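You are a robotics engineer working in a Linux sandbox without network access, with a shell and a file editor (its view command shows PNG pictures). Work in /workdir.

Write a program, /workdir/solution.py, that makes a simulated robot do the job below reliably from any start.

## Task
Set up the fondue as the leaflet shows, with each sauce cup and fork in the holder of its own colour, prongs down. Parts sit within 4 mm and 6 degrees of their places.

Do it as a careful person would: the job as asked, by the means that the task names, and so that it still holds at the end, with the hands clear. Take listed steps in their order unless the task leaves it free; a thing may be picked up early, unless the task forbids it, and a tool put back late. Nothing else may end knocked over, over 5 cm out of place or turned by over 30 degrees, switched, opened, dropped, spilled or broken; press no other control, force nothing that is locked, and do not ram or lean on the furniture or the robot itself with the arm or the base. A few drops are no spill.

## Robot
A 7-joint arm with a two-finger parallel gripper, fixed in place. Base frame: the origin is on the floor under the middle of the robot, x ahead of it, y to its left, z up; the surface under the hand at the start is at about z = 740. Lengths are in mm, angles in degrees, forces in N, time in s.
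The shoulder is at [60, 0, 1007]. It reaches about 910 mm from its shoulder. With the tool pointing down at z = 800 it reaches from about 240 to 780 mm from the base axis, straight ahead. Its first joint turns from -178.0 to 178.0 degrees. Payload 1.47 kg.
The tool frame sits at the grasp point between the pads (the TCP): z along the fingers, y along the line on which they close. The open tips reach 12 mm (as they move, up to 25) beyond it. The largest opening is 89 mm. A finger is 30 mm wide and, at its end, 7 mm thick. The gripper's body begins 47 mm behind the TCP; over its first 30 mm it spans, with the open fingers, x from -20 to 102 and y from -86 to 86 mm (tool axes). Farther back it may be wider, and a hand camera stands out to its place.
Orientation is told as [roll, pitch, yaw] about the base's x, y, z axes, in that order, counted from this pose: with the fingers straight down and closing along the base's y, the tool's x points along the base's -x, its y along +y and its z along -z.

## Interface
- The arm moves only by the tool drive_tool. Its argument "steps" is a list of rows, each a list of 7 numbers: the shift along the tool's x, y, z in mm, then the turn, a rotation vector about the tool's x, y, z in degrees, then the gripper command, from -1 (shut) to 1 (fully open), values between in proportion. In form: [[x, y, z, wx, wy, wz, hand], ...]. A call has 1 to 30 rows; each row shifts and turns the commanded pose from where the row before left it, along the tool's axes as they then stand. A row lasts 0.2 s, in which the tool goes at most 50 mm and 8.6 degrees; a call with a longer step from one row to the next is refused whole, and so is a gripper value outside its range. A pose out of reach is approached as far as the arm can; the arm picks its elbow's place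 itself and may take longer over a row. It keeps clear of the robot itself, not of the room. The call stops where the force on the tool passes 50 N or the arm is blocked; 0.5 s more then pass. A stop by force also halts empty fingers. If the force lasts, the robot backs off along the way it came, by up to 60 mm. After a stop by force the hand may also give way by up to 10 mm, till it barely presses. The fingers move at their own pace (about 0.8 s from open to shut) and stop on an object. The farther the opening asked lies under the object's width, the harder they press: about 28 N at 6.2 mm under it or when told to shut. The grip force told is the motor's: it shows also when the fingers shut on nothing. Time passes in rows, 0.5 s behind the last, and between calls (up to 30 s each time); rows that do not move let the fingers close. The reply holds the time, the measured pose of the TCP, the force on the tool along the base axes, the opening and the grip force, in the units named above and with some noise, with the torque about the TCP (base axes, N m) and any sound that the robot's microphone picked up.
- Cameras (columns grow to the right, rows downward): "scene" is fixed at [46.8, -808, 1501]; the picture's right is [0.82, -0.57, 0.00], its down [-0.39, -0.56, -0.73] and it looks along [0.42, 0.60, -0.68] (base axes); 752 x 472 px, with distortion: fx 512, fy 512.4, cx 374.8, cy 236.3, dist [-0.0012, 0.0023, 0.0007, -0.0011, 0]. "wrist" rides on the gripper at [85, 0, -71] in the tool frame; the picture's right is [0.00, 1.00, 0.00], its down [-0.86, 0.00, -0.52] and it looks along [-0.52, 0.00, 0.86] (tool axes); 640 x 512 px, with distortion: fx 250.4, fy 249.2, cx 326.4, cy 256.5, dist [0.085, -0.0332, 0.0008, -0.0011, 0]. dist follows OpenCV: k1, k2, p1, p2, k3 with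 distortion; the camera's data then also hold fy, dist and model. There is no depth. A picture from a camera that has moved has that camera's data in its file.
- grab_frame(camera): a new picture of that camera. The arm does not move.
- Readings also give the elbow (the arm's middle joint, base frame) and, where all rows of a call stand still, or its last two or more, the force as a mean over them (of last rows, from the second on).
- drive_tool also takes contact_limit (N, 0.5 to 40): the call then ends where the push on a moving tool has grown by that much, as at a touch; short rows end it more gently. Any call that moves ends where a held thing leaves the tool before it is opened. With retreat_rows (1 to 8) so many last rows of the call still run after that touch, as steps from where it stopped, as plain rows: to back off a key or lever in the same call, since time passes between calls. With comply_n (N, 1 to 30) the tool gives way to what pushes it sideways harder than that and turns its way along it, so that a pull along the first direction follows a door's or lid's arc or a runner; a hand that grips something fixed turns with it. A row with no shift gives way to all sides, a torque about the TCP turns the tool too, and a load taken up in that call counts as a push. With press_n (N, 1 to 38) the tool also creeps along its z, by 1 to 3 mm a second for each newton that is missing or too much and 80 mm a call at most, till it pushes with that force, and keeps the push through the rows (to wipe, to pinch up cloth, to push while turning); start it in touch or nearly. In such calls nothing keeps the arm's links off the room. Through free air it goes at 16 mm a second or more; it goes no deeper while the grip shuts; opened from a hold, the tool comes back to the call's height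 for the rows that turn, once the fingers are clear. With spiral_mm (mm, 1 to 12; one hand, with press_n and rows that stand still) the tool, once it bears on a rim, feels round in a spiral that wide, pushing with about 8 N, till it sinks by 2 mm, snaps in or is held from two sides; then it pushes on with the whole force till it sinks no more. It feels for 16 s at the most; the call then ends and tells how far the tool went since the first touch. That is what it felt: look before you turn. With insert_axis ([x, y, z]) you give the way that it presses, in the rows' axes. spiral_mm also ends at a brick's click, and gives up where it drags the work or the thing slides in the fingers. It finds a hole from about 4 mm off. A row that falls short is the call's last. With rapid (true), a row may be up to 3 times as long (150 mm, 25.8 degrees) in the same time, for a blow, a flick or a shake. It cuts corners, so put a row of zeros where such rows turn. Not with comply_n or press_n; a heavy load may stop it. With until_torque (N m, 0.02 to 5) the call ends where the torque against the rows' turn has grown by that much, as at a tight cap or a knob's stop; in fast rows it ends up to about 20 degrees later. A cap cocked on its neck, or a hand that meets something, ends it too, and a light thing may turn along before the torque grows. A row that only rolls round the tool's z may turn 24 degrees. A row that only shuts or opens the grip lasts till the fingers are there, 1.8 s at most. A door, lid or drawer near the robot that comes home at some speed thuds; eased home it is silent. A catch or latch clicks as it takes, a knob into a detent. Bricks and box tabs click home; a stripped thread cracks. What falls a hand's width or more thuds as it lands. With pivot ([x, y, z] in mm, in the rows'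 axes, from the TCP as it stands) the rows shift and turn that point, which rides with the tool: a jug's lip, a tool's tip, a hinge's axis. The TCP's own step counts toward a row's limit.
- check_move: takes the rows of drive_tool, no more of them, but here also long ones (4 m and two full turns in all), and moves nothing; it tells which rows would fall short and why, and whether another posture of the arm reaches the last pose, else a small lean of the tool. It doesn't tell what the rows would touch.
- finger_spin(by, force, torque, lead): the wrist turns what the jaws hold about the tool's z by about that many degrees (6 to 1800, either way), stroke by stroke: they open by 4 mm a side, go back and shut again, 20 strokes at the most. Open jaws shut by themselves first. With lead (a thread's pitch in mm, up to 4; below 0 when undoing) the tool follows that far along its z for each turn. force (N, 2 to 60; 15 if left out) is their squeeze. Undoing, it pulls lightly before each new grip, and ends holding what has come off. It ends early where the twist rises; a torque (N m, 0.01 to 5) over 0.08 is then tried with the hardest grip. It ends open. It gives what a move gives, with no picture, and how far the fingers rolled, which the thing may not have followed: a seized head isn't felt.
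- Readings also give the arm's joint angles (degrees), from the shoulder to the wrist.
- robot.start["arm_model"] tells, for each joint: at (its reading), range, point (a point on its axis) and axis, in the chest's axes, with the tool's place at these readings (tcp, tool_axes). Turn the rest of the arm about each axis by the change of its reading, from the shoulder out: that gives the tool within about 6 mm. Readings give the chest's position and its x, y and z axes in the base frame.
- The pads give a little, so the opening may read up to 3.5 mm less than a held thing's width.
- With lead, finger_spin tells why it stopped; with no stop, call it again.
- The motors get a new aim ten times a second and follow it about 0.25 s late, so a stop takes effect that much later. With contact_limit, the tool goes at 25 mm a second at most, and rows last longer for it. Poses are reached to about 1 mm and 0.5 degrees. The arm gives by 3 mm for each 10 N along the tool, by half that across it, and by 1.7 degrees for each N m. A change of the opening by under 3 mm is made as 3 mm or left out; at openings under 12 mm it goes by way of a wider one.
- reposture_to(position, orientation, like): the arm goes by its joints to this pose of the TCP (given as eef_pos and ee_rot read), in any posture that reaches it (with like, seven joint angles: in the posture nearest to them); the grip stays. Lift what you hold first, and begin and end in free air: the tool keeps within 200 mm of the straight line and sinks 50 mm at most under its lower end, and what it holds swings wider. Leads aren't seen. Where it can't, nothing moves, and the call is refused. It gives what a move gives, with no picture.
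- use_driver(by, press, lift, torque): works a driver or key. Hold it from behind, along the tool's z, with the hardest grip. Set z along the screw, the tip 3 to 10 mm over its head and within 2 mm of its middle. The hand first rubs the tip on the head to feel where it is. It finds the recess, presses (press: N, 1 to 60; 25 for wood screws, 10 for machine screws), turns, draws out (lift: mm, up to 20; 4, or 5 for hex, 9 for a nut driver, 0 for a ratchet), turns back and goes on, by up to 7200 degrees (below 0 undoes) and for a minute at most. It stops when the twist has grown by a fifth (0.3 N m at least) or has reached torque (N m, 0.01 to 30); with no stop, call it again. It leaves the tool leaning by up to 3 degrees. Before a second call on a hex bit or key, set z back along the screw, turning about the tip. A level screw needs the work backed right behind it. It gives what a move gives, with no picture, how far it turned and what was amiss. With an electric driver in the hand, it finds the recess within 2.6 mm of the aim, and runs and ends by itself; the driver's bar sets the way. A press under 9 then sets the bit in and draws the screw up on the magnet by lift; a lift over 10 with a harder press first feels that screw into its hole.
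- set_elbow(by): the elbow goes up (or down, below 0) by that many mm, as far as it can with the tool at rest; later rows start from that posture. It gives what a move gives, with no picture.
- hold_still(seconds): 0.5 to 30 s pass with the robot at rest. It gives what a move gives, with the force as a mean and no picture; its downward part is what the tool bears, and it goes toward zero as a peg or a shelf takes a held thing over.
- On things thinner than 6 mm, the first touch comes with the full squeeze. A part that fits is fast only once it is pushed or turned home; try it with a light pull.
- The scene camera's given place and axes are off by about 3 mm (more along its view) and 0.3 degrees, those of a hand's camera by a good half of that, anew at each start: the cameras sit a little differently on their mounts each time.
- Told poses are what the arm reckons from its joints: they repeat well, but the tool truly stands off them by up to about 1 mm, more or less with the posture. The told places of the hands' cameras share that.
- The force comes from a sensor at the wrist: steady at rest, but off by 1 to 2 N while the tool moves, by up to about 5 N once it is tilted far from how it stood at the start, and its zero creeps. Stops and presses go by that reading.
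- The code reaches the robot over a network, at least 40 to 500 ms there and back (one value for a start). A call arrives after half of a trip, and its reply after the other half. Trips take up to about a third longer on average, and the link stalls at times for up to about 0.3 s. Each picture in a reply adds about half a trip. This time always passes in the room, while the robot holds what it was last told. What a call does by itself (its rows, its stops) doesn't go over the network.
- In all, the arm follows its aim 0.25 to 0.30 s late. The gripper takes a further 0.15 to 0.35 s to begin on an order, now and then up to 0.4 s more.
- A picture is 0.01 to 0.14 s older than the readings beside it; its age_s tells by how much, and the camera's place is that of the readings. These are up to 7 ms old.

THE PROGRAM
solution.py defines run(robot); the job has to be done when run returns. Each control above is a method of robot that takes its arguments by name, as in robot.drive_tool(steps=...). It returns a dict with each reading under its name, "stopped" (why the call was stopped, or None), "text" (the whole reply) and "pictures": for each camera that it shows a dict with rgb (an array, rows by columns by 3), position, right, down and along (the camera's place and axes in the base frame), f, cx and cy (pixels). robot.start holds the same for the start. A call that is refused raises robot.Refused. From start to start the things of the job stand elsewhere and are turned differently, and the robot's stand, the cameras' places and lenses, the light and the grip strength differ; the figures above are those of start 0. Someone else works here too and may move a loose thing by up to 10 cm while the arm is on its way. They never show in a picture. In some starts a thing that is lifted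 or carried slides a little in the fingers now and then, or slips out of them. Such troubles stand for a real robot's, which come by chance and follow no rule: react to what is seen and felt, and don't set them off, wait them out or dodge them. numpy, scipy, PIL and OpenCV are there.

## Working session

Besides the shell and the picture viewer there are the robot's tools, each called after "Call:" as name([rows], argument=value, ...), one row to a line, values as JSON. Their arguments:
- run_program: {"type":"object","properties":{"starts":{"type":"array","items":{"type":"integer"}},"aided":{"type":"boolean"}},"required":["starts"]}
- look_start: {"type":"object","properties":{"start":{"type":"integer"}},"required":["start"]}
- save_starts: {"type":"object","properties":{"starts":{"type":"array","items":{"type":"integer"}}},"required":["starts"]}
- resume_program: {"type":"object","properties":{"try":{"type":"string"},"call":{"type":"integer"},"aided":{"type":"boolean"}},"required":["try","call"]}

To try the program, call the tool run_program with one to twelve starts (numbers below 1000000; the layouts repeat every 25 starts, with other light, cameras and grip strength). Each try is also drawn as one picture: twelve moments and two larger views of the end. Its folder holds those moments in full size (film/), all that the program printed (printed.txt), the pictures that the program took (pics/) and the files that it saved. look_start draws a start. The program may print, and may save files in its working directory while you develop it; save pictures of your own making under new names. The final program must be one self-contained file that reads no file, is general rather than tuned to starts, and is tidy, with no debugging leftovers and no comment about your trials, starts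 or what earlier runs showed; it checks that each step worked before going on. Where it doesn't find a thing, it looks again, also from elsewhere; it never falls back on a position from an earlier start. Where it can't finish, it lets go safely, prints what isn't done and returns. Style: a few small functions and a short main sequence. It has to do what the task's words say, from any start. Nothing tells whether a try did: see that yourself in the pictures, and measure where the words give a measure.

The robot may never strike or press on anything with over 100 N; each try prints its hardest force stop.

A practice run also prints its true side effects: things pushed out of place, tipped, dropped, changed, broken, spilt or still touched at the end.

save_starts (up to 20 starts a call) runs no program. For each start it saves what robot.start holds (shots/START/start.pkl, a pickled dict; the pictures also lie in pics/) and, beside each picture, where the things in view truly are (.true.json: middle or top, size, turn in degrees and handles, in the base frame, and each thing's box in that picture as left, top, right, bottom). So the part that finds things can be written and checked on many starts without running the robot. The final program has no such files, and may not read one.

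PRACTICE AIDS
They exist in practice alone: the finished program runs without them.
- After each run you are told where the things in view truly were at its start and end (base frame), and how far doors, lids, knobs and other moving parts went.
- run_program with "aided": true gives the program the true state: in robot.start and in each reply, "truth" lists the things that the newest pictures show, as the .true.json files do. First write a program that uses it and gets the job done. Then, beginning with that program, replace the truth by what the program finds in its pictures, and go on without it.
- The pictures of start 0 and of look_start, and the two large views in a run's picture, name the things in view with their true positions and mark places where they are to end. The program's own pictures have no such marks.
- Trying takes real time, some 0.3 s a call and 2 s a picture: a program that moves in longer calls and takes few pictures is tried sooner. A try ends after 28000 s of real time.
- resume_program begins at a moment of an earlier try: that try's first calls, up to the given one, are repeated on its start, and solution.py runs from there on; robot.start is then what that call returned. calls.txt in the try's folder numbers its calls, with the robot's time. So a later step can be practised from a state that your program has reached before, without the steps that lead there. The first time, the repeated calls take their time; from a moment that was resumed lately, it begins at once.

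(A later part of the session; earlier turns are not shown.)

```bash
cd /workdir && ls && wc -l src/*.py && cat build.sh mkexp.sh exp_drop.py
```

```text
__pycache__
body.py
body_survey.py
build.sh
cal.py
cal2.py
cal3.py
col.py
dev.py
drops.py
dv.py
exp_common.py
exp_drop.py
feel.py
geo.py
inh.py
kin.py
l.py
lib0.py
m0.npy
m1.py
m2.py
meas.py
mkexp.sh
mont.py
pics
runs
shots
solution.py
src
src_v1
start0
summ.py
t1.py
t10.py
t2.py
t3.py
t4.py
t5.py
t6.py
t7.py
t8.py
t9.py
v
   79 src/a_base.py
  161 src/b_shapes.py
  104 src/c_arm.py
  270 src/d_vision.py
   42 src/dbg.py
  111 src/e_bench.py
  155 src/f_plan.py
  276 src/g_job.py
 1198 total
#!/bin/bash
# dev build: with debug; "final" strips it
cd /workdir
if [ "$1" = final ]; then cat src/[a-h]_*.py | grep -v '# DBG' | sed 's/#FINAL //' > solution.py; else cat src/a_base.py src/dbg.py src/[b-h]_*.py > solution.py; fi
python3 -m py_compile solution.py && wc -l solution.py
#!/bin/bash
# builds solution.py from the sources with another run()
cd /workdir; cat src/a_base.py src/dbg.py src/[b-h]_*.py $1 > solution.py; python3 -m py_compile solution.py


# test only: lets each part fall once, somewhere on its way
_RNG = np.random.default_rng()
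_follow, _insert = Arm.follow, insert
_ARMED = []
def follow(self, poses, **options):
    if not _ARMED or len(poses) < 8: return _follow(self, poses, **options)
    part = _ARMED.pop(); k = int(_RNG.integers(1, len(poses) - 1))
    if k > 4: _follow(self, poses[:k - 4])
    rows = []
    for i in range(max(k - 4, 0), min(k + 3, len(poses))):
        step, self.aim = inv(self.aim) @ poses[i], poses[i]
        rows.append([*map(float, step[:3, 3]), *map(float, rotvec(step)), float((part.width + 8) / 44.5 - 1) if i >= k - 1 else -1.0])
    self.read(self.robot.drive_tool(steps=rows)); self.aim = self.pose
    self.robot.hold_still(seconds=1.0)
    self.set_opening(0)
    log("DROP", part.name, k, len(poses), self.pose[:3, 3], self.opening)
    return False
Arm.follow = follow
def insert(bench, part):
    if not hasattr(part, "dropped") and _RNG.random() < CHANCE(part): _ARMED.append(part)
    part.dropped = True
    _insert(bench, part)
CHANCE = lambda part: 1
def run(robot):
    bench = Bench(robot)
    survey(bench)
    for part in bench.parts:
        try: install(bench, part)
        except Trouble as trouble:
            log("LOST", part.name, trouble, _true(part, part.pose[:3, 3])); let_go(bench)
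    look_from(bench, bench.slab.pose, 0, 0, 420, 180, 18)
    for part in bench.parts: log("END", part.name, SEATERR(bench, part))
```

```bash
cd /workdir && cat src/a_base.py src/b_shapes.py src/c_arm.py
```

```text
"""Sets up the fondue as its leaflet shows. Lengths are in mm, angles in degrees, poses are 4x4."""
from dataclasses import dataclass
from itertools import islice, product
from operator import itemgetter

import cv2
import numpy as np
from scipy.spatial.transform import Rotation

TABLE = 740.0
first, last = itemgetter(0), itemgetter(-1)


class Trouble(Exception):
    """A step did not go as planned."""


# ---------------------------------------------------------------- geometry

def shift(x=0.0, y=0.0, z=0.0):
    pose = np.eye(4)
    pose[:3, 3] = x, y, z
    return pose


def turn(x=0.0, y=0.0, z=0.0):
    pose = np.eye(4)
    pose[:3, :3] = cv2.Rodrigues(np.radians([x, y, z], dtype=float))[0]
    return pose


def inv(pose):
    return np.linalg.inv(pose)


def put(pose, points):
    """Points given in a frame, as they lie when that frame has this pose (or each of several)."""
    moved = np.asarray(points, float) @ np.swapaxes(pose[..., :3, :3], -1, -2)
    return moved + (pose[:3, 3] if pose.ndim == 2 else pose[:, None, :3, 3])


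def unit(vectors):
    return vectors / np.maximum(np.linalg.norm(vectors, axis=-1, keepdims=True), 1e-9)


def rotvec(pose):
    return Rotation.from_matrix(pose[:3, :3]).as_rotvec(degrees=True)


def polar(radius, angle):
    return radius * np.cos(np.radians(angle)), radius * np.sin(np.radians(angle))


def bearing(vector):
    return np.degrees(np.arctan2(vector[1], vector[0]))


def wrap(angle, period=360):
    return (angle + period / 2) % period - period / 2


def gap(a, b):
    return np.linalg.norm(a[:3, 3] - b[:3, 3])


def lean(pose):
    return np.degrees(np.arccos(np.clip(pose[2, 2], -1, 1)))


def circle(z, radius, at=(0, 0), count=24):
    x, y = polar(radius, np.arange(count) * 360 / count)
    return np.c_[x + at[0], y + at[1], np.full(count, z)]


def lattice(xs, ys, zs):
    return np.stack(np.meshgrid(xs, ys, zs, indexing="ij"), -1).reshape(-1, 3).astype(float)


DOWN = turn(y=180)


# ---------------------------------------------------------------- what things look like

# hue and its tolerance, least and most saturation, least and most brightness (1 is the picture's median)
COLOURS = {"blue": (222, 30, 0.25, 2, 0.1, 9), "green": (120, 50, 0.2, 2, 0.1, 9), "red": (1, 10, 0.4, 2, 0.1, 9),
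           "orange": (15, 9, 0.35, 2, 0.4, 9), "yellow": (42, 10, 0.6, 2, 0.2, 9), "brass": (39, 13, 0.58, 2, 0.2, 9),
           "stone": (0, 999, -1, 0.27, 0.25, 9), "steel": (0, 999, -1, 0.27, 0.25, 9), "iron": (0, 999, -1, 0.68, -1, 0.65),
           "white": (0, 999, -1, 0.24, 0.7, 9)}


class Shape:
    """Edges, colours and bulk of a thing in its own frame, whose z points up from the middle of its foot."""

    def __init__(self):
        self.edges, self.walls, self.bulk, self.coats = np.zeros((0, 12)), np.zeros((0, 6)), np.zeros((0, 3)), []

    def rims(self, z, *radii, at=(0, 0), up=1, out=0):
        """Adds circular edges between a face that looks up (1) or down (-1) and a wall that looks out (1) or in (-1)."""
        for radius in radii:
            points = circle(z, radius, at, int(12 + radius / 2))
            outward = unit(points - [*at, z])
            faces = np.c_[np.tile([0, 0, up], (len(points), 1)), 0.4 * out * outward]
            self.edges = np.r_[self.edges, np.c_[points, np.cross([0, 0, 1], outward), faces]]
        return self

    def turned(self, *profile, at=(0, 0)):
        """Adds a round wall through the given (z, radius) pairs."""
        for (z0, r0), (z1, r1) in zip(profile, profile[1:]):
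            count = int(np.hypot(z1 - z0, r1 - r0) / 6) + 2
            for z, radius in np.linspace((z0, r0), (z1, r1), count):
                self.solid(circle(z, radius, at, int(radius) + 2))
            for z, radius in np.linspace((z0, r0), (z1, r1), count + 2)[1:-1]:
                self.walls = np.r_[self.walls, [[*at, z, radius, (r1 - r0) / (z1 - z0), side] for side in (-1, 1)]]
        return self

    def border(self, *corners):
        for a, b in zip(np.array(corners), np.array(corners[1:])):
            points = np.linspace(a, b, int(np.sqrt(np.linalg.norm(b - a))) + 2)[1:-1]
            self.edges = np.r_[self.edges, np.c_[points, np.tile([*unit(b - a), 0, 0, 1, 0, 0, -1], (len(points), 1))]]
        return self

    def solid(self, points):
        self.bulk = np.r_[self.bulk, points]
        return self

    def coat(self, colour, inside, outside):
        """Adds points that show the colour, and points around them that do not."""
        self.coats.append((colour, np.vstack(inside), np.vstack(outside)))
        return self

    def middle(self):
        return np.array([0, 0, self.bulk[:, 2].max() / 2])

    def outline(self, eyes):
        """For each eye: points and directions of the edges and silhouettes, and which of them face it."""
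        sight = unit(eyes[:, None] - self.edges[:, :3])
        facing = np.maximum(*(np.einsum("ijk,jk->ij", sight, face) for face in np.hsplit(self.edges[:, 6:], 2))) > 0.06
        x, y, z, radius, slope, side = self.walls.T
        ahead, aside, height = eyes[:, :1] - x, eyes[:, 1:2] - y, eyes[:, 2:] - z
        cosine = (radius + slope * height) / np.hypot(ahead, aside)
        angle = np.arctan2(aside, ahead) + side * np.arccos(np.clip(cosine, -1, 1))
        c, s = np.cos(angle), np.sin(angle)
        walls = np.stack(np.broadcast_arrays(x + radius * c, y + radius * s, z, slope * c, slope * s, 1), -1)
        lines = np.concatenate([np.tile(self.edges[:, :6], (len(eyes), 1, 1)), walls], 1)
        return lines[..., :3], lines[..., 3:], np.c_[facing, abs(cosine) < 0.9]


SLAB_TOP = 18
SOCKETS = [polar(65, angle) for angle in (0, 120, 240)]
HOLDERS = {"yellow": polar(111, -135), "blue": polar(111, 45), "red": polar(111, 135), "green": polar(111, -45)}
TUBES = {"blue": polar(126, 15), "yellow": polar(126, -100), "red": polar(126, 100), "green": polar(126, -15)}


def slab_shape():
    shape = Shape().rims(16, 144.6).rims(18.5, 30, 33.1).solid(circle(14, 143, count=120))
    for at in SOCKETS:
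        shape.turned((18, 10), (39, 10), at=at).rims(39, 6.1, 10, at=at)
    for colour, at in HOLDERS.items():
        shape.solid(circle(21, 26, at)).rims(22.5, 23.3, 28, at=at)
        shape.coat(colour, [circle(22, 25.5, at, 8)], [circle(18, 14, at, 6)])
    for colour, at in TUBES.items():
        shape.turned((18, 8.3), (87, 8.3), at=at).rims(86.7, 4.8, 8.3, at=at)
        shape.coat(colour, [lattice([at[0]], [at[1]], range(25, 90, 15))], [circle(18, 24, at, 3)])
    return shape.coat("stone", [circle(18, 85, count=9)], [circle(0, 165, count=12)])


def burner_shape():
    shape = Shape().turned((1, 29), (17, 29)).rims(17.4, 29.1, out=1).rims(16.6, 22.8).rims(0.6, 28.9, up=-1, out=1)
    return shape.coat("steel", [circle(17, 26, count=12), circle(9, 12, count=6)], [circle(9, 41, count=12)])


def tin_shape():
    shape = Shape().turned((1, 21.9), (31, 21.9)).solid(circle(33, 16)).solid(circle(33, 8))
    shape.rims(0.6, 21.7, up=-1, out=1).rims(30.9, 21.8, out=1).rims(32.9, 19.15)
    return shape.coat("blue", [circle(32, 15, count=9), circle(5, 17, count=9)], [circle(16, 36, count=12)])


def crown_shape():
    shape = Shape().turned((1, 27), (13, 27)).solid(circle(17, 22)).solid(circle(17, 14))
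    shape.rims(0.7, 26.9, up=-1, out=1).rims(17, 10.7, 24.95)
    return shape.coat("brass", [circle(17, 21, count=12)], [circle(9, 38, count=12), circle(17, 4, count=4)])


def cup_shape(colour):
    shape = Shape().turned((8, 25), (35, 27.7)).rims(35.6, 27.9, out=1).rims(35.6, 24.7).rims(4.7, 24, up=-1, out=1)
    shape.rims(0.3, 22, up=-1, out=-1).solid(circle(0, 22))
    return shape.coat(colour, [circle(33, 24, count=12), circle(8, 18, count=6)], [circle(18, 42, count=12)])


def leg_shape():
    shape = Shape().turned((0, 5.7), (91, 5.7)).turned((94, 3.7), (103, 3.7))
    shape.rims(105, 2.3, out=1).rims(0.4, 5.8, up=-1, out=1)
    return shape.coat("iron", [lattice([0], [0], range(20, 101, 10))], [lattice([-11, 11], [-11, 11], [30, 60, 90, 120])])


def ring_shape():
    shape = Shape().turned((1, 55.8), (15, 55.8)).solid(circle(15, 48, count=48))
    shape.rims(15.6, 47.1, 55.75).rims(1.4, 55.9, up=-1, out=1).rims(0.8, 47.2, up=-1, out=-1)
    for at in SOCKETS:
        shape.turned((1, 11.5), (15, 11.5), at=at).rims(15, 5.1, 11.5, at=at)
    between_eyes = put(turn(z=60), circle(8, 71, count=3))
    shape.coat("iron", [circle(8, 51.5, count=18)], [circle(8, 33, count=9), put(turn(z=20), between_eyes), between_eyes])
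    return shape.coat("iron", [circle(12, 71, count=3)], [between_eyes])


def pot_shape():
    shape = Shape().turned((12, 60), (73, 61)).solid(circle(0, 46, count=48))
    shape.rims(74, 61.9, out=1).rims(74, 57.7).rims(11, 60, up=-1, out=1)
    for side in (-1, 1):
        shape.border((64 * side, -15.3, 63), (85.5 * side, -15.3, 63), (85.5 * side, 15.3, 63), (64 * side, 15.3, 63))
        shape.solid(lattice(np.arange(66, 87, 6.5) * side, range(-15, 16, 6), [54, 63]))
    shape.coat("orange", [circle(72, 60, count=18)], [circle(74, 45, count=9), circle(40, 100, count=9)])
    return shape.coat("orange", [lattice([-80, -68, 68, 80], [-10, 10], [63])], [lattice([-80, 80], [-24, 24], [63])])


def guard_shape():
    shape = Shape().turned((6.7, 64), (20, 27.5), (31, 27.5)).solid(circle(0, 55, count=48))
    shape.rims(6.7, 64.05, out=1).rims(31.1, 24.95)
    return shape.coat("steel", [circle(9, 57, count=12), circle(17, 38, count=6)], [circle(5, 76, count=12)])


def fork_shape(colour):
    shape = Shape().turned((35, 1.8), (133, 1.8)).turned((138, 5.9), (215, 5.9)).turned((195, 5.9), (217, 5.9))
    shape.rims(220, 4.4, out=1).rims(138.5, 5.9, up=-1, out=1).rims(135, 4, up=-1, out=1).solid(lattice([0], [0], range(0, 35, 4)))
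    return shape.coat(colour, [lattice([0], [0], range(139, 218, 6))],
                      [lattice([0], [-14, 0, 14], [126, 229]), lattice([0], [-14, 14], [150, 177, 204])])


def leaflet_shape():
    tilted = shift(z=4) @ turn(y=-60)
    shape = Shape().border(*put(tilted, [(300, -210, 0), (0, -210, 0), (0, 210, 0), (300, 210, 0), (300, -210, 0)]))
    shape.solid(put(tilted, lattice(range(0, 301, 10), range(-210, 211, 10), [0])))
    inside = [lattice([6], range(-180, 181, 40), [0]), lattice(range(10, 200, 40), [-203, 203], [0])]
    outside = [lattice([-14], range(-180, 181, 40), [0]), lattice(range(0, 30, 10), [-225, 225], [0])]
    return shape.coat("white", [put(tilted, np.vstack(inside))], [put(tilted, np.vstack(outside))])


def bowl_shape():
    shape = Shape().turned((0, 25), (34, 37.5)).rims(34, 37.5).solid(lattice(*[range(-18, 19, 6)] * 2, [50]))
    return shape.coat("white", [circle(30, 11, count=9)], [circle(34, 35, count=9), circle(10, 60, count=9)])

# ---------------------------------------------------------------- the arm

class Chain:
    """Kinematics of the arm."""

    def __init__(self, start):
        model, chest = start["arm_model"], np.array(start["chest position"])
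        self.zero = np.array(model["at"])
        self.low, self.high = np.array(model["range"]).T + [[8, 8, 8, 33, 8, 8, 15], [-8, -8, -8, -6, -8, -8, -15]]
        self.points, self.axes = np.array(model["point"]) + chest, unit(np.array(model["axis"]))
        self.tool = shift(*(chest + model["tcp"]))
        self.tool[:3, :3] = Rotation.from_matrix(np.array(model["tool_axes"]).T).as_matrix()

    def forward(self, joints):
        """The tool's pose, and a point and the direction of each joint's axis."""
        turns = Rotation.from_rotvec(self.axes * (joints - self.zero)[:, None], degrees=True).as_matrix()
        pose, points, axes = np.eye(4), np.zeros((7, 3)), np.zeros((7, 3))
        for i, (matrix, point) in enumerate(zip(turns, self.points)):
            points[i], axes[i] = put(pose, point), pose[:3, :3] @ self.axes[i]
            pose[:3, 3] += pose[:3, :3] @ (point - matrix @ point)
            pose[:3, :3] = pose[:3, :3] @ matrix
        return pose @ self.tool, points, axes

    def solve(self, goal, joints, upright=0.0):
        """Joint angles near the given ones that reach the goal well inside their ranges, or None."""
        low, high = np.minimum(self.low, joints - 1), np.maximum(self.high, joints + 1)
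        for step in range(30):
            pose, points, axes = self.forward(joints)
            error = np.r_[goal[:3, 3] - pose[:3, 3], 300 * np.radians(rotvec(goal @ inv(pose)))]
            if np.linalg.norm(error) < 1 and (abs(upright * joints[2]) < 2 or step > 20):
                return joints
            jacobian = np.r_[np.cross(axes, pose[:3, 3] - points).T, 300 * axes.T]
            inverse = jacobian.T @ np.linalg.inv(jacobian @ jacobian.T + 25 * np.eye(6))
            pull = np.radians([0, 0, -upright * joints[2] * (step < 20), 0, 0, 0, 0])
            change = np.degrees(inverse @ (error - jacobian @ pull) + pull)
            joints = np.clip(joints + change * 25 / max(25, abs(change).max()), low, high)
        return None

    def posture(self, goal):
        """Joint angles that reach the goal with the elbow up, or None."""
        azimuth = bearing(goal[:3, 3] - self.points[0])
        roll = np.clip(wrap(azimuth - bearing(goal[:3, 1]) - 90), -160, 160)
        return self.solve(goal, np.array([azimuth, 15, 0, 100, 0, 65, roll]), 0.7)


def blend(a, b, share):
    pose = turn(*(share * rotvec(b @ inv(a)))) @ a
    pose[:3, 3] = a[:3, 3] + share * (b[:3, 3] - a[:3, 3])
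    return pose


def between(a, b, step=40.0, angle=7.5):
    """Poses on the straight way from a to b."""
    count = int(np.ceil(max(1, gap(a, b) / step, np.linalg.norm(rotvec(b @ inv(a))) / angle)))
    return [blend(a, b, (index + 1) / count) for index in range(count)]


class Arm:
    """Drives the tool through poses in the base frame and keeps the latest readings."""

    def __init__(self, robot):
        self.robot, self.chain, self.grip = robot, Chain(robot.start), 1.0
        self.read(robot.start)
        self.aim = self.pose

    def read(self, reply):
        self.pose = shift(*reply["eef_pos"])
        self.pose[:3, :3] = Rotation.from_euler("xyz", reply["ee_rot"], degrees=True).as_matrix() @ DOWN[:3, :3]
        self.joints, self.opening = np.array(reply["joint angles"]), reply["opening"]
        self.stopped = reply["stopped"]
        log("   read", reply["time_s"], self.pose[:3, 3], reply["ft_force"], self.opening, self.joints.round(), (self.stopped or "")[:70], SOUND(reply))  # DBG

    def follow(self, poses, **options):
        """Runs through the poses, one row each; tells whether the tool got to the last one."""
        for done in range(0, len(poses), 30):
            rows = []
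            for pose in poses[done:done + 30]:
                step, self.aim = inv(self.aim) @ pose, pose
                rows.append([*map(float, step[:3, 3]), *map(float, rotvec(step)), self.grip])
            self.read(self.robot.drive_tool(steps=rows, **options))
            log("   off", len(rows), (self.pose - self.aim)[:3, 3], rotvec(self.pose @ inv(self.aim)))  # DBG
            if self.stopped or gap(self.aim, self.pose) > 6:
                self.aim = self.pose
                return False
        self.aim = blend(self.aim, self.pose, 0.6)
        return True

    def slide(self, goal, step=30.0, **options):
        return self.follow(between(self.aim, goal, step), **options)

    def lift(self, height):
        return height == 0 or self.slide(shift(z=height) @ self.aim, 12.0 if height < 60 else 25.0)

    def swing(self, goal):
        """Goes by the joints to the goal, into the posture with the elbow up."""
        angles = Rotation.from_matrix(goal[:3, :3] @ DOWN[:3, :3]).as_euler("xyz", degrees=True)
        like = self.chain.posture(goal)
        self.read(self.robot.reposture_to(position=goal[:3, 3].tolist(), orientation=angles.tolist(), like=like.tolist()))
        self.aim = goal if gap(goal, self.pose) < 3 else self.pose

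    def set_opening(self, width):
        self.grip = float(np.clip(width / 44.5 - 1, -1, 1))
        self.read(self.robot.drive_tool(steps=[[0, 0, 0, 0, 0, 0, self.grip]]))
```

```bash
cd /workdir && cat src/d_vision.py
```

```text
# ---------------------------------------------------------------- seeing

FLAT, FREE = np.array([20, 20, 0, 0, 0, 10]), np.array([8, 8, 8, 10, 10, 10])
RANDOM = np.random.default_rng(0)


def hand_boxes(opening):
    """Middles and half sizes of boxes around the hand, in the tool frame and mirrored in y."""
    side, tip = opening / 2, finger_reach(opening)
    spans = np.array([[-15, 15, side, side + 8, tip - 22, tip], [-15, 15, side, side + 18, tip - 55, tip - 22],
                      [-16, 16, side, side + 42, tip - 100, tip - 55], [-22, 25, 0, 52, -85, -47],
                      [-40, 40, 0, 52, -150, -77], [20, 102, 0, 16, -102, -62], [-55, 0, 0, 22, -130, -85]])
    return spans.reshape(-1, 3, 2)


def finger_reach(opening):
    return np.sqrt(55 ** 2 - (opening / 2 - 9) ** 2) - 30


def camera_pose(picture):
    pose = shift(*picture["position"])
    pose[:3, :3] = Rotation.from_matrix(np.c_[picture["right"], picture["down"], picture["along"]]).as_matrix()
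    return pose


class Optics:
    """What is known of the wrist camera: its told place on the hand, the error of that, and its colour cast."""

    def __init__(self, start, tool):
        self.place = inv(tool) @ camera_pose(start["pictures"]["wrist"])
        self.error, self.balance = np.eye(4), np.ones(3)


class View:
    """One picture of the wrist camera."""

    def __init__(self, picture, optics, opening):
        self.lens, self.optics, self.told = picture, optics, camera_pose(picture)
        self.tool = self.told @ inv(optics.place)
        self.image = cv2.GaussianBlur(np.asarray(picture["rgb"], np.float32), (0, 0), 0.6)
        self.hand = np.full(self.image.shape[:2], 5000, np.float32)
        for box in hand_boxes(opening)[:4]:
            for side in (-1, 1):
                pixels = self.pixels(put(self.tool, lattice(*box) * [1, side, 1]))[0]
                cv2.fillConvexPoly(self.hand, cv2.convexHull(pixels.astype(np.int32)), 0)
        self.hand[:4] = self.hand[-4:] = self.hand[:, :4] = self.hand[:, -4:] = 0
        self.free, self.maps = self.hand, {}

    def pose(self):
        return self.told @ self.optics.error

    def pixels(self, points):
        """Where the points lie in the picture, and how far ahead of the camera."""
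        x, y, depth = np.moveaxis(put(inv(self.pose()), points), -1, 0)
        x, y = x / np.maximum(depth, 1), y / np.maximum(depth, 1)
        square = np.minimum(x * x + y * y, 3)
        k1, k2, p1, p2, k3 = self.lens["dist"]
        gain = 1 + square * (k1 + square * (k2 + square * k3)) + 2 * (p1 * y + p2 * x).clip(-0.1, 0.1)
        return np.stack([self.lens["f"] * (x * gain + p2 * square) + self.lens["cx"],
                         self.lens["fy"] * (y * gain + p1 * square) + self.lens["cy"]], -1), depth

    def hide(self, points, slack=8):
        """Takes what lies more than the slack behind these points as unseen."""
        pixels, depth = self.pixels(points)
        self.free = np.full_like(self.hand, 5000)
        shown = np.flatnonzero((depth > 20) & (abs(pixels - [320, 256]).max(1) < 350))
        for i in shown[np.argsort(-depth[shown])]:
            size = int(4.2 * self.lens["f"] / depth[i]) + 1
            cv2.circle(self.free, pixels[i].astype(int).tolist(), size, float(depth[i] + slack), -1)
        self.free = np.minimum(self.free, self.hand)

    def cells(self, pixels):
        return tuple(np.moveaxis(np.clip(pixels[..., ::-1] + 0.5, 0, np.array(self.free.shape) - 1).astype(int), -1, 0))

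    def shows(self, pixels, depth):
        return (depth > 20) & (depth < self.free[self.cells(pixels)])

    def colour(self, name):
        """How well each pixel fits a colour, from 0 to 1. Iron is darker than its surroundings, steel less green than stone."""
        key = name, *self.optics.balance
        if key not in self.maps:
            balanced = (self.image * self.optics.balance).astype(np.float32)
            hue, saturation, value = cv2.split(cv2.cvtColor(balanced, cv2.COLOR_RGB2HSV))
            value /= 1 + (cv2.morphologyEx(value, cv2.MORPH_CLOSE, np.ones((45, 45))) if name == "iron"
                          else np.median(value[self.hand > 0]))
            middle, tolerance, pale, vivid, dark, bright = COLOURS[name]
            margin = np.minimum.reduce([(tolerance - abs(wrap(hue - middle))) / 5, (saturation - pale) / 0.1,
                                        (vivid - saturation) / 0.1, (value - dark) / 0.15, (bright - value) / 0.3])
            share = np.clip(margin + 0.5, 0, 1)
            if name == "steel":
                red, green, blue = cv2.split(cv2.GaussianBlur(balanced, (0, 0), 1.2))
                share *= np.interp((red + blue - 2 * green) / (green + 5), (0.02, 0.06), (0.4, 1))
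            self.maps[key] = cv2.GaussianBlur(share, (0, 0), 1)
        return self.maps[key]

    def contour(self, shape, poses):
        """At each pose: the shape's edge points, their pixels, the edges' directions as complex numbers, and which show."""
        points, along, facing = shape.outline((inv(poses) @ self.pose())[:, :3, 3])
        pixels, depth = self.pixels(put(poses, points))
        direction = (self.pixels(put(poses, points + 0.1 * along))[0] - pixels) @ [1, 1j]
        return points, pixels, direction / (abs(direction) + 1e-9), facing & self.shows(pixels, depth)

    def alignment(self, shape, poses):
        """How well the picture's edges run along the shape's at each of the poses."""
        if "edges" not in self.maps:
            slope = ((cv2.Sobel(self.image, -1, 1, 0) + 1j * cv2.Sobel(self.image, -1, 0, 1)) ** 2).sum(2)
            slope /= abs(slope) + 1200
            self.maps["edges"] = cv2.GaussianBlur(slope.real, (0, 0), 1.5) - 1j * cv2.GaussianBlur(slope.imag, (0, 0), 1.5)
        _, pixels, direction, seen = self.contour(shape, poses)
        return -((self.maps["edges"][self.cells(pixels)] * direction ** 2).real * seen).sum(1) / (seen.sum(1) + 15)

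    def match(self, shape, pose, reach):
        """For the shape's visible edge points: the nearest edge within reach pixels, its normal and its strength."""
        *found, seen = self.contour(shape, pose[None])
        points, start, direction = (values[seen] for values in found)
        normal = np.c_[-direction.imag, direction.real]
        if not len(points):
            return points, start, normal, np.zeros(0)
        steps = np.arange(-reach - 1, reach + 1.1, 0.25)
        across = (start[:, None] + steps[:, None] * normal[:, None]).astype(np.float32)
        profile = cv2.remap(self.image, across[..., 0], across[..., 1], cv2.INTER_CUBIC, borderMode=cv2.BORDER_REPLICATE)
        change = np.linalg.norm(profile[:, 4:] - profile[:, :-4], axis=2)
        before, here, after, steps = change[:, :-2], change[:, 1:-1], change[:, 2:], steps[3:-3]
        peaks = here * (here >= before) * (here > after)
        best = np.arange(len(points)), (peaks * np.exp(-1.4 * (steps / reach) ** 2)).argmax(1)
        offset = steps[best[1]] + ((before - after) / np.minimum(before - 2 * here + after, -1e-3) / 8)[best].clip(-0.2, 0.2)
        return points, start + offset[:, None] * normal, normal, peaks[best] ** 2 / (peaks[best] ** 2 + 36)


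def coverage(views, colour, points):
    """The share of the colour at the points (last but one axis), over the views that show them; a half if none does."""
    total = count = 0
    for view in views:
        pixels, depth = view.pixels(points)
        seen = view.shows(pixels, depth)
        total, count = total + (view.colour(colour)[view.cells(pixels)] * seen).mean(-1), count + seen.mean(-1)
    return (total + 0.2) / (count + 0.4)


def likeness(shape, views, poses, stride=1):
    """How well the shape's colours fit the views at each of the poses, up to 1."""
    return sum(coverage(views, colour, put(poses, inside[::stride])) - coverage(views, colour, put(poses, outside[::stride]))
               for colour, inside, outside in shape.coats) / len(shape.coats)


def fit(shape, views, pose, spread, frame=None, reaches=(6, 4, 2, 2)):
    """Draws the pose onto the edges in the views; also gives the share of edges that agree.

    spread tells how far it may shift along and turn about the frame's axes. Six more values free the camera's mount.
    """
    frame = shift(*put(pose, shape.middle())) if frame is None else frame
    optics, error, spread = views[0].optics, views[0].optics.error, np.r_[spread, np.zeros(12 - len(spread))]

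    def moved(state):
        change = state * spread
        optics.error = error @ shift(*change[6:9]) @ turn(*change[9:])
        return frame @ shift(*change[:3]) @ turn(*change[3:6]) @ inv(frame) @ pose

    def misfit(state):
        trial = moved(state)
        return np.concatenate([((view.pixels(put(trial, points))[0] - edge) * normal).sum(1)
                               for view, (points, edge, normal, _) in zip(views, matches)])

    state = np.zeros(12)
    for reach in reaches:
        matches = [view.match(shape, moved(state), reach) for view in views]
        strength = np.concatenate([match[3] for match in matches])
        residual = misfit(state)
        slopes = np.array([100 * (misfit(state + step / 100) - residual) if step @ spread else 0 * residual
                           for step in np.eye(12)])
        for _ in range(4):
            weighted = slopes * strength / (1 + (residual / (0.25 * reach)) ** 2)
            step = -np.linalg.solve(weighted @ slopes.T + np.eye(12), weighted @ residual + state)
            state, residual = state + step, residual + step @ slopes
    return moved(state), (strength * np.exp(-residual ** 2)).sum() / (len(strength) + 5)


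def motions(states):
    """Poses from rows of shifts and rotation vectors."""
    poses = np.tile(np.eye(4), (len(states), 1, 1))
    poses[:, :3, :3], poses[:, :3, 3] = Rotation.from_rotvec(states[:, 3:], degrees=True).as_matrix(), states[:, :3]
    return poses


def climb(rate, states, step, breadth=250):
    """Breeds the states towards a high rating with ever smaller random steps, keeping unlike ones; the best come first."""
    scores = rate(states)
    for size in np.geomspace(1, 0.06, 12):
        order = np.argsort(-scores)
        niches = np.unique(states[order] // np.maximum(2 * step, 0.1), axis=0, return_index=True)[1]
        best = order[np.sort(niches)[:int(breadth * (0.1 + size ** 2))]]
        trials = np.repeat(states[best], 6, axis=0)
        trials += RANDOM.normal(0, size, trials.shape) * step
        states, scores = np.r_[states[best], trials], np.r_[scores[best], rate(trials)]
    return states[np.argsort(-scores)]


def rating(shape, views, poses):
    return np.mean([view.alignment(shape, poses) for view in views], 0) + 0.3 * likeness(shape, views, poses)


def scored(shape, views, pose, spread, *options):
    """The fitted pose, and how well its edges and colours agree with the views."""
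    pose, agreement = fit(shape, views, pose, spread, *options)
    return pose, agreement * likeness(shape, views, pose)


def settle(shape, views, pose, spread, frame=None):
    """The best pose within the spread of a guess, and its score."""
    frame = shift(*put(pose, shape.middle())) if frame is None else frame

    def poses(states):
        return frame @ motions(states * spread) @ inv(frame) @ pose

    states = RANDOM.normal(0, 1, (600, 6)) * RANDOM.uniform(0, 1.5, (600, 1))
    states = climb(lambda trials: rating(shape, views, poses(trials)) - 0.01 * (trials ** 2).sum(1), states, 0.5, 100)
    return scored(shape, views, poses(states[:1])[0], np.minimum(spread, 2), frame, (3, 2, 2))


def best_of(shape, views, poses, spread, taken):
    """Fits the first few poses that lie apart from each other and from the taken points; gives the best and its score."""
    def middles(poses):
        return put(poses, shape.middle()[None])

    def free(poses):
        return (np.linalg.norm(middles(poses) - taken, axis=2) > 11).all(1)

    found, poses = [(poses[0], 0)], poses[free(poses)]
    while len(found) < 12 and len(poses):
        found.append(scored(shape, views, poses[0], spread))
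        apart = np.linalg.norm(middles(poses) - middles(poses[:1]), axis=2)[:, 0] > 3 * len(found)
        poses = poses[apart | (poses[:, :3, 2] @ poses[0, :3, 2] < 0.9)]
    found.append(settle(shape, views, max(found, key=last)[0], spread / 2))
    return max(((pose, score * free(pose[None])[0]) for pose, score in found), key=last)


def search_level(shape, views, rest, middle, reach):
    """Likely poses of a shape that rests as given within reach of a point, the best first."""
    rest = shift(*-put(rest, shape.coats[0][1].mean(0))[:2]) @ rest
    states = RANDOM.uniform(-1, 1, (int(reach ** 2 / 7), 6)) * [reach, reach, 0, 0, 0, 180] + [*middle[:2], 0, 0, 0, 0]
    states = states[(np.hypot(*(states[:, :2] - middle[:2]).T) < reach) & (abs(np.hypot(*states[:, :2].T) - 570) < 380)]
    states = states[np.argsort(-likeness(shape, views, motions(states) @ rest, 4))[:3000]]
    states = climb(lambda trials: likeness(shape, views, motions(trials) @ rest), states, np.array([10, 10, 0, 0, 0, 30]))
    return motions(np.stack([states, states + [0, 0, 0, 0, 0, 180]], 1).reshape(-1, 6)) @ rest


def search_fallen(shape, views, middle, reach):
    """Likely poses of a shape that lies anyhow within reach of a point, the best first."""
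    colour, inside, _ = shape.coats[0]
    pivot, count = shift(*-inside.mean(0)), 20000
    spots = RANDOM.uniform([-1, -1, 0], 1, (15 * count, 3)) ** [1, 1, 3] * [reach, reach, 220] + [*middle[:2], TABLE + 3]
    spots = spots[np.argsort(-coverage(views, colour, spots[:, None]))[:2000]]
    spins = Rotation.from_quat(RANDOM.normal(size=(count, 4)))
    places = RANDOM.choice(spots, count) - spins.apply(put(pivot, RANDOM.choice(inside, count)))
    states = np.c_[places, spins.as_rotvec(degrees=True)]

    def sunk(trials):
        return np.maximum(TABLE - 2 - put(motions(trials) @ pivot, shape.bulk[::7])[..., 2].min(1), 0) / 50

    step = np.array([6, 6, 6, 15, 15, 15])
    states = climb(lambda trials: likeness(shape, views, motions(trials) @ pivot) - sunk(trials), states, 2 * step)
    states = np.r_[states, turned_over(states)]
    return motions(climb(lambda trials: rating(shape, views, motions(trials) @ pivot) - sunk(trials), states, step)) @ pivot


def turned_over(states):
    spins = Rotation.from_rotvec(states[:, 3:], degrees=True) * Rotation.from_rotvec([np.pi, 0, 0])
    return np.c_[states[:, :3], spins.as_rotvec(degrees=True)]
```

```bash
cd /workdir && cat src/e_bench.py src/f_plan.py
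```

```text
# ---------------------------------------------------------------- the things on the table

CROSS_PLAY = (2.5, 0.5, 1.5, 0.3, 4, 0.3)  # of a rod that is held across


@dataclass(eq=False)
class Thing:
    name: str
    shape: Shape
    seat: np.ndarray = None  # where it belongs, in the slab's frame
    depth: float = 0  # it is in its seat when it stops less than this above it
    width: float = 0  # between the fingers
    grips: list = ()  # tool poses in its own frame, the best first
    period: int = 15  # it is the same after a turn by this much
    play: tuple = (2.5, 0.7, 3.5, 1.5, 3, 1.5)  # how it may shift and turn in the fingers
    rest: np.ndarray = None  # how it is laid out, if not upright on the table
    mount: np.ndarray = None  # bulk of what it is laid out in
    berth: np.ndarray = None  # the same, where it was found
    pose: np.ndarray = None
    seated: bool = False


def grips(width, low, pitches=(0, 20, 35, -20, 45, -35), sides=(0,), turns=(0,)):
    """Tool poses whose finger tips come down to the height low, about the axis or on a wall to its side."""
    poses = []
    for pitch, angle, side in product(pitches, turns, sides):
        slant = np.sin(np.radians(pitch))
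        tips = turn(z=angle + 180 * (side < 0)) @ shift(-9 * (slant if side else np.sign(slant)), side, low + 15 * abs(slant))
        poses.append(tips @ turn(y=pitch) @ shift(z=finger_reach(width)) @ DOWN)
    return poses


def cross_grips(width, heights, pitches, depths):
    """Tool poses across the axis at the given heights, with the fingers' corners reaching past it by the depths."""
    return [shift(np.sign(pitch) * (15 * abs(np.cos(np.radians(pitch))) - depth), 0, height) @ turn(y=pitch)
            @ shift(z=finger_reach(width)) @ DOWN for height, depth, pitch in product(heights, depths, pitches)]


def fondue_parts():
    """The parts in the leaflet's order."""
    block = np.vstack([circle(16, radius) for radius in (20, 28, 35)])
    across = range(-24, 25, 6)
    rack = np.r_[lattice([7], across, [193, 199, 205]), lattice([4], across, [50, 55, 60]),
                 lattice([-13.6], across, range(14, 207, 6))]
    leg_grips = grips(12, 64) + cross_grips(12, (74, 55), (60, 75, 45, 90, -60, -45), (8, 4.5))
    fork_grips = cross_grips(12, [157], (75, 90, 60), (11, 4.5)) + cross_grips(12, (180, 200), (75, 90, 60, 45, 105), (11, 4.5))
    return [
        Thing("burner cup", burner_shape(), shift(z=18), 2.6, 57.6, grips(58, 5.5)),
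        Thing("fuel tin", tin_shape(), shift(z=22), 4, 43.5, grips(44, 17)),
        Thing("burner crown", crown_shape(), shift(z=40.5), 3.5, 53.6, grips(54, 3.5)),
        *(Thing(f"{colour} sauce cup", cup_shape(colour), shift(*at, 18), 3, 55.2, grips(55, 16))
          for colour, at in HOLDERS.items()),
        *(Thing("iron leg", leg_shape(), shift(*at, 18), 8, 12, leg_grips, play=(0.7, 0.3, 3, 0.2, 0.3, 0.2),
                rest=shift(z=6), mount=block) for at in SOCKETS),
        Thing("pot ring", ring_shape(), shift(z=109.7), 3.5, 10.4, grips(10, 2.5, (0, 10, -10), (50, -50), (90, 70, 110)), 120),
        Thing("fondue pot", pot_shape(), shift(z=120) @ turn(z=90), 2.2, 6.7,
              grips(7, 44, (0, 15, -15, 30), (58.5, -58.5), (0, 25, -25, 45, -45)), 180),
        Thing("splash guard", guard_shape(), shift(z=188), 3, 55.2, grips(55, 20.5)),
        *(Thing(f"{colour} fondue fork", fork_shape(colour), shift(*at, 18), 8, 11.5, fork_grips, play=CROSS_PLAY,
                rest=shift(z=22) @ turn(y=-90), mount=rack) for colour, at in TUBES.items())]


class Ground:
    """Height map of the table and of what stands on it."""

    def __init__(self, points):
        self.heights = {0: np.full((1100, 1100), TABLE, np.float32)}
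        np.maximum.at(self.heights[0], self.cells(points), points[:, 2])

    @staticmethod
    def cells(points):
        return tuple(np.moveaxis(points[..., :2] / 2 + 550, -1, 0).astype(int).clip(0, 1099))

    def rise(self, points, margin):
        """How far the points have to go up to clear everything within the margin around them."""
        if margin not in self.heights:
            disc = cv2.getStructuringElement(cv2.MORPH_ELLIPSE, (margin + 1, margin + 1))
            self.heights[margin] = cv2.dilate(self.heights[0], disc)
        return (self.heights[margin][self.cells(points)] - points[..., 2]).max(-1)


class Bench:
    """The robot, and what it knows of the table."""

    def __init__(self, robot):
        self.robot, self.arm = robot, Arm(robot)
        self.optics = Optics(robot.start, self.arm.pose)
        self.slab, self.parts = Thing("slab", slab_shape()), fondue_parts()
        self.others = [Thing("leaflet", leaflet_shape()), Thing("bowl", bowl_shape())]
        self.base = np.vstack([circle(1050, radius, self.arm.chain.points[0], 90) for radius in range(10, 110, 10)])
        self.held = self.grip = None

    def known(self, without=None):
        things = [self.slab, *self.others, *self.parts]
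        return [thing for thing in things if thing.pose is not None and thing is not without]

    def bulk(self, without=None):
        return np.vstack([np.zeros((0, 3)), *(put(thing.pose, thing.shape.bulk) for thing in self.known(without))])

    def ground(self, without=None):
        points = [self.base, self.bulk(without), *(part.berth for part in self.parts if part.berth is not None)]
        if self.slab.pose is not None:
            points += [put(self.slab.pose, circle(SLAB_TOP, radius, count=150)) for radius in range(0, 144, 6)]
        return Ground(np.vstack(points))

    def look(self):
        reply = self.robot.grab_frame(camera="wrist")
        TRUTH(reply)  # DBG
        return View(reply["pictures"]["wrist"], self.optics, self.arm.opening)


# ---------------------------------------------------------------- planning

CLEARANCE = 22
BALL = np.vstack([circle(55 * np.sin(angle), 55 * np.cos(angle), count=12) for angle in (-1.1, -0.4, 0.4, 1.1)])
BENDS = [(0, 0), *product((-150, -90, -40, 40, 90, 150), (0,)), *product((-70, 0, 70), (-60, 60))]
TIMINGS = ((0, 1), (0, 0.4), (0.3, 0.7), (0.65, 1))


def balls(middles):
    return (np.array(middles)[:, None] + BALL).reshape(-1, 3)


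def hand_points(opening, spacing=9):
    half = np.vstack([lattice(*(np.linspace(a, b, int((b - a) / spacing) + 2) for a, b in box)) for box in hand_boxes(opening)])
    return np.r_[half, half * [1, -1, 1], balls(lattice([0], [0], [-190, -220, -250]))]


def forearm_clear(chain, ground, joints):
    tool, pivots, _ = chain.forward(joints)
    spine = np.r_[np.linspace(pivots[3], pivots[5], 14), np.linspace(pivots[5], put(tool, [0, 0, -250]), 4)]
    return ground.rise(balls(spine), 14) < 0


def turns(bench, ground, part, pose, grip):
    """Yields a cost and a pose for each way to turn the part that leaves room and reach for this grip, roomy ones first."""
    chain, hand, options = bench.arm.chain, hand_points(part.width + 22), []
    for angle in range(0, 360, part.period):
        turned = pose @ turn(z=angle)
        tool = turned @ grip
        crowded = [ground.rise(put(tool, hand), margin) > 0 for margin in (4, 8, 14, 24)]
        if not crowded[0]:
            twist = abs(wrap(bearing(tool[:3, 1]) - bearing(tool[:3, 3]) + 90))
            options.append((np.dot(crowded, [0, 2, 1, 0.3]) + (twist / 150) ** 2 + (1 + tool[2, 2]) * 3, turned))
    for cost, turned in sorted(options, key=first):
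        joints = chain.posture(turned @ grip)
        if joints is not None and forearm_clear(chain, ground, joints):
            for lift, more in ((250, 0), (170, 0.2), (130, 0.6), (70, 1.5)):
                if chain.solve(shift(z=lift) @ turned @ grip, joints) is not None:
                    yield cost + more, turned
                    break


def choose_grip(bench, part):
    """The grip that suits both the part as it stands and its seat."""
    ground, best = bench.ground(without=part), (np.inf, None, None)

    def best_turn(pose, grip):
        return min(islice(turns(bench, ground, part, pose, grip), 3), key=first, default=(np.inf, None))

    for rank, grip in enumerate(part.grips):
        cost = 1.5 * rank / (rank + 6)
        taking, turned = best_turn(part.pose, grip) if cost < best[0] else (np.inf, None)
        if cost + taking < best[0]:
            best = min(best, (cost + taking + best_turn(bench.slab.pose @ part.seat, grip)[0], turned, grip), key=first)
    log("  plan", part.name, best[0], [i for i, g in enumerate(part.grips) if g is best[2]])  # DBG
    if best[0] == np.inf:
        raise Trouble(f"there is no room to grip the {part.name}")
    part.pose = best[1]
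    return best[2]


def outfit(bench):
    """Points of the hand and of what it holds, in the tool's frame."""
    hand = hand_points(bench.arm.opening, 22)
    return hand if bench.held is None else np.r_[hand, put(inv(bench.grip), bench.held.shape.bulk[::2])]


def above(bench, ground, tool):
    """The tool pose, raised till the hand and its load are clear of everything."""
    return shift(z=max(0, ground.rise(put(tool, outfit(bench)), 16) + CLEARANCE)) @ tool


def polar_form(pose):
    """Radius and azimuth of a tool pose, its heading from that azimuth, its roll and its pitch."""
    heading, roll, pitch = Rotation.from_matrix(pose[:3, :3] @ DOWN[:3, :3]).as_euler("ZXY", degrees=True)
    azimuth = bearing(pose[:3, 3])
    return np.array([np.hypot(*pose[:2, 3]), azimuth, (heading - azimuth) % 360, roll, pitch])


def curves(start, goal, step):
    """Yields ways of the tool from start to goal at height zero: bent to either side, and turning early, late or all along."""
    begin, change = polar_form(start), polar_form(goal) - polar_form(start)
    across, time = unit(np.cross([0, 0, 1], (goal - start)[:3, 3]))[:2], np.linspace(0, 1, 400)
    timings = [TIMINGS if abs(angle) > 20 else TIMINGS[:1] for angle in change[[2, 4]]]
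    for (bow, wave), turning, tipping in product(BENDS, *timings):
        shares = [np.interp(time, timing, (0, 1)) for timing in ((0, 1), (0, 1), turning, tipping, tipping)]
        radius, azimuth, heading, roll, pitch = begin[:, None] + change[:, None] * shares
        places = np.c_[polar(radius, azimuth)] + np.outer(bow * np.sin(np.pi * time) + wave * np.sin(2 * np.pi * time), across)
        angles = np.c_[azimuth + heading, roll, pitch]
        effort = np.r_[0, np.cumsum(np.linalg.norm(np.diff(np.c_[places / step, angles / 6], axis=0), axis=1))]
        rows = np.r_[np.searchsorted(effort, np.linspace(0, effort[-1], int(effort[-1]) + 2)[:-1]), -1]
        poses = np.tile(np.eye(4), (len(rows), 1, 1))
        poses[:, :2, 3] = places[rows]
        poses[:, :3, :3] = Rotation.from_euler("ZXY", angles[rows], degrees=True).as_matrix() @ DOWN[:3, :3]
        yield poses


def reaches(arm, ground, poses):
    """Whether the arm can follow the poses smoothly, with its forearm clear."""
    joints = arm.joints
    for pose in poses:
        before, joints = joints, arm.chain.solve(pose, joints)
        if joints is None or abs(joints - before).max() > 25 or not forearm_clear(arm.chain, ground, joints):
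            return False
    log("  predict", joints.round())  # DBG
    return True


def route(bench, ground, tool):
    """Poses that take the hand to just above the tool pose, or None. A load is kept low and away from the table's edge."""
    start, goal, points, ways = bench.arm.aim, above(bench, ground, tool), outfit(bench), []
    step = 30 if bench.held is None else 20
    for poses in curves(start, goal, step):
        heights, rows = ground.rise(put(poses, points), 16) + CLEARANCE, np.arange(len(poses))
        if bench.held is None:
            heights = np.maximum(heights, np.maximum(np.linspace(start[2, 3], goal[2, 3], len(poses)), TABLE + 130))
        poses[:, 2, 3] = (heights - step * np.maximum(abs(rows - rows[:, None]) - 1, 0)).max(1)
        risky = bench.held is not None and put(inv(bench.slab.pose), poses[:, :3, 3])[:, 0] < -140
        ways.append((np.sum((poses[:, 2, 3] - TABLE) / 30 + 8 * risky), poses))
    for _, poses in sorted(ways, key=first)[:60]:
        way = [*between(start, poses[0], 0.7 * step), *poses, *between(poses[-1], goal, 0.7 * step)]
        if reaches(bench.arm, ground, [*way, *between(goal, tool)]):
            log("  route", len(way), "top", poses[:, 2, 3].max(), goal[:3, 3], polar_form(goal))  # DBG
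            return way
    return None


def unwind(bench):
    """Brings the arm into its easy posture, high over the table."""
    arm = bench.arm
    log("NOTE unwind", arm.joints)  # DBG
    arm.lift(max(0, 1100 - arm.aim[2, 3]))
    arm.swing(turn(z=bearing(arm.aim[:3, 3])) @ shift(450, 0, 1130) @ turn(z=180) @ DOWN)


def travel(bench, *tools):
    """Takes the hand to just above the first of the tool poses to which there is a free way; gives its index."""
    ground = bench.ground(without=bench.held)
    for unwound in (False, True):
        if unwound:
            rise_clear(bench)
            unwind(bench)
        for index, tool in enumerate(tools):
            way = route(bench, ground, tool)
            if way is not None:
                if not bench.arm.follow(way):
                    raise Trouble("the arm was stopped on its way")
                return index
    raise Trouble("there is no free way for the arm")


def rise_clear(bench):
    bench.arm.lift(above(bench, bench.ground(without=bench.held), bench.arm.aim)[2, 3] - bench.arm.aim[2, 3])
```

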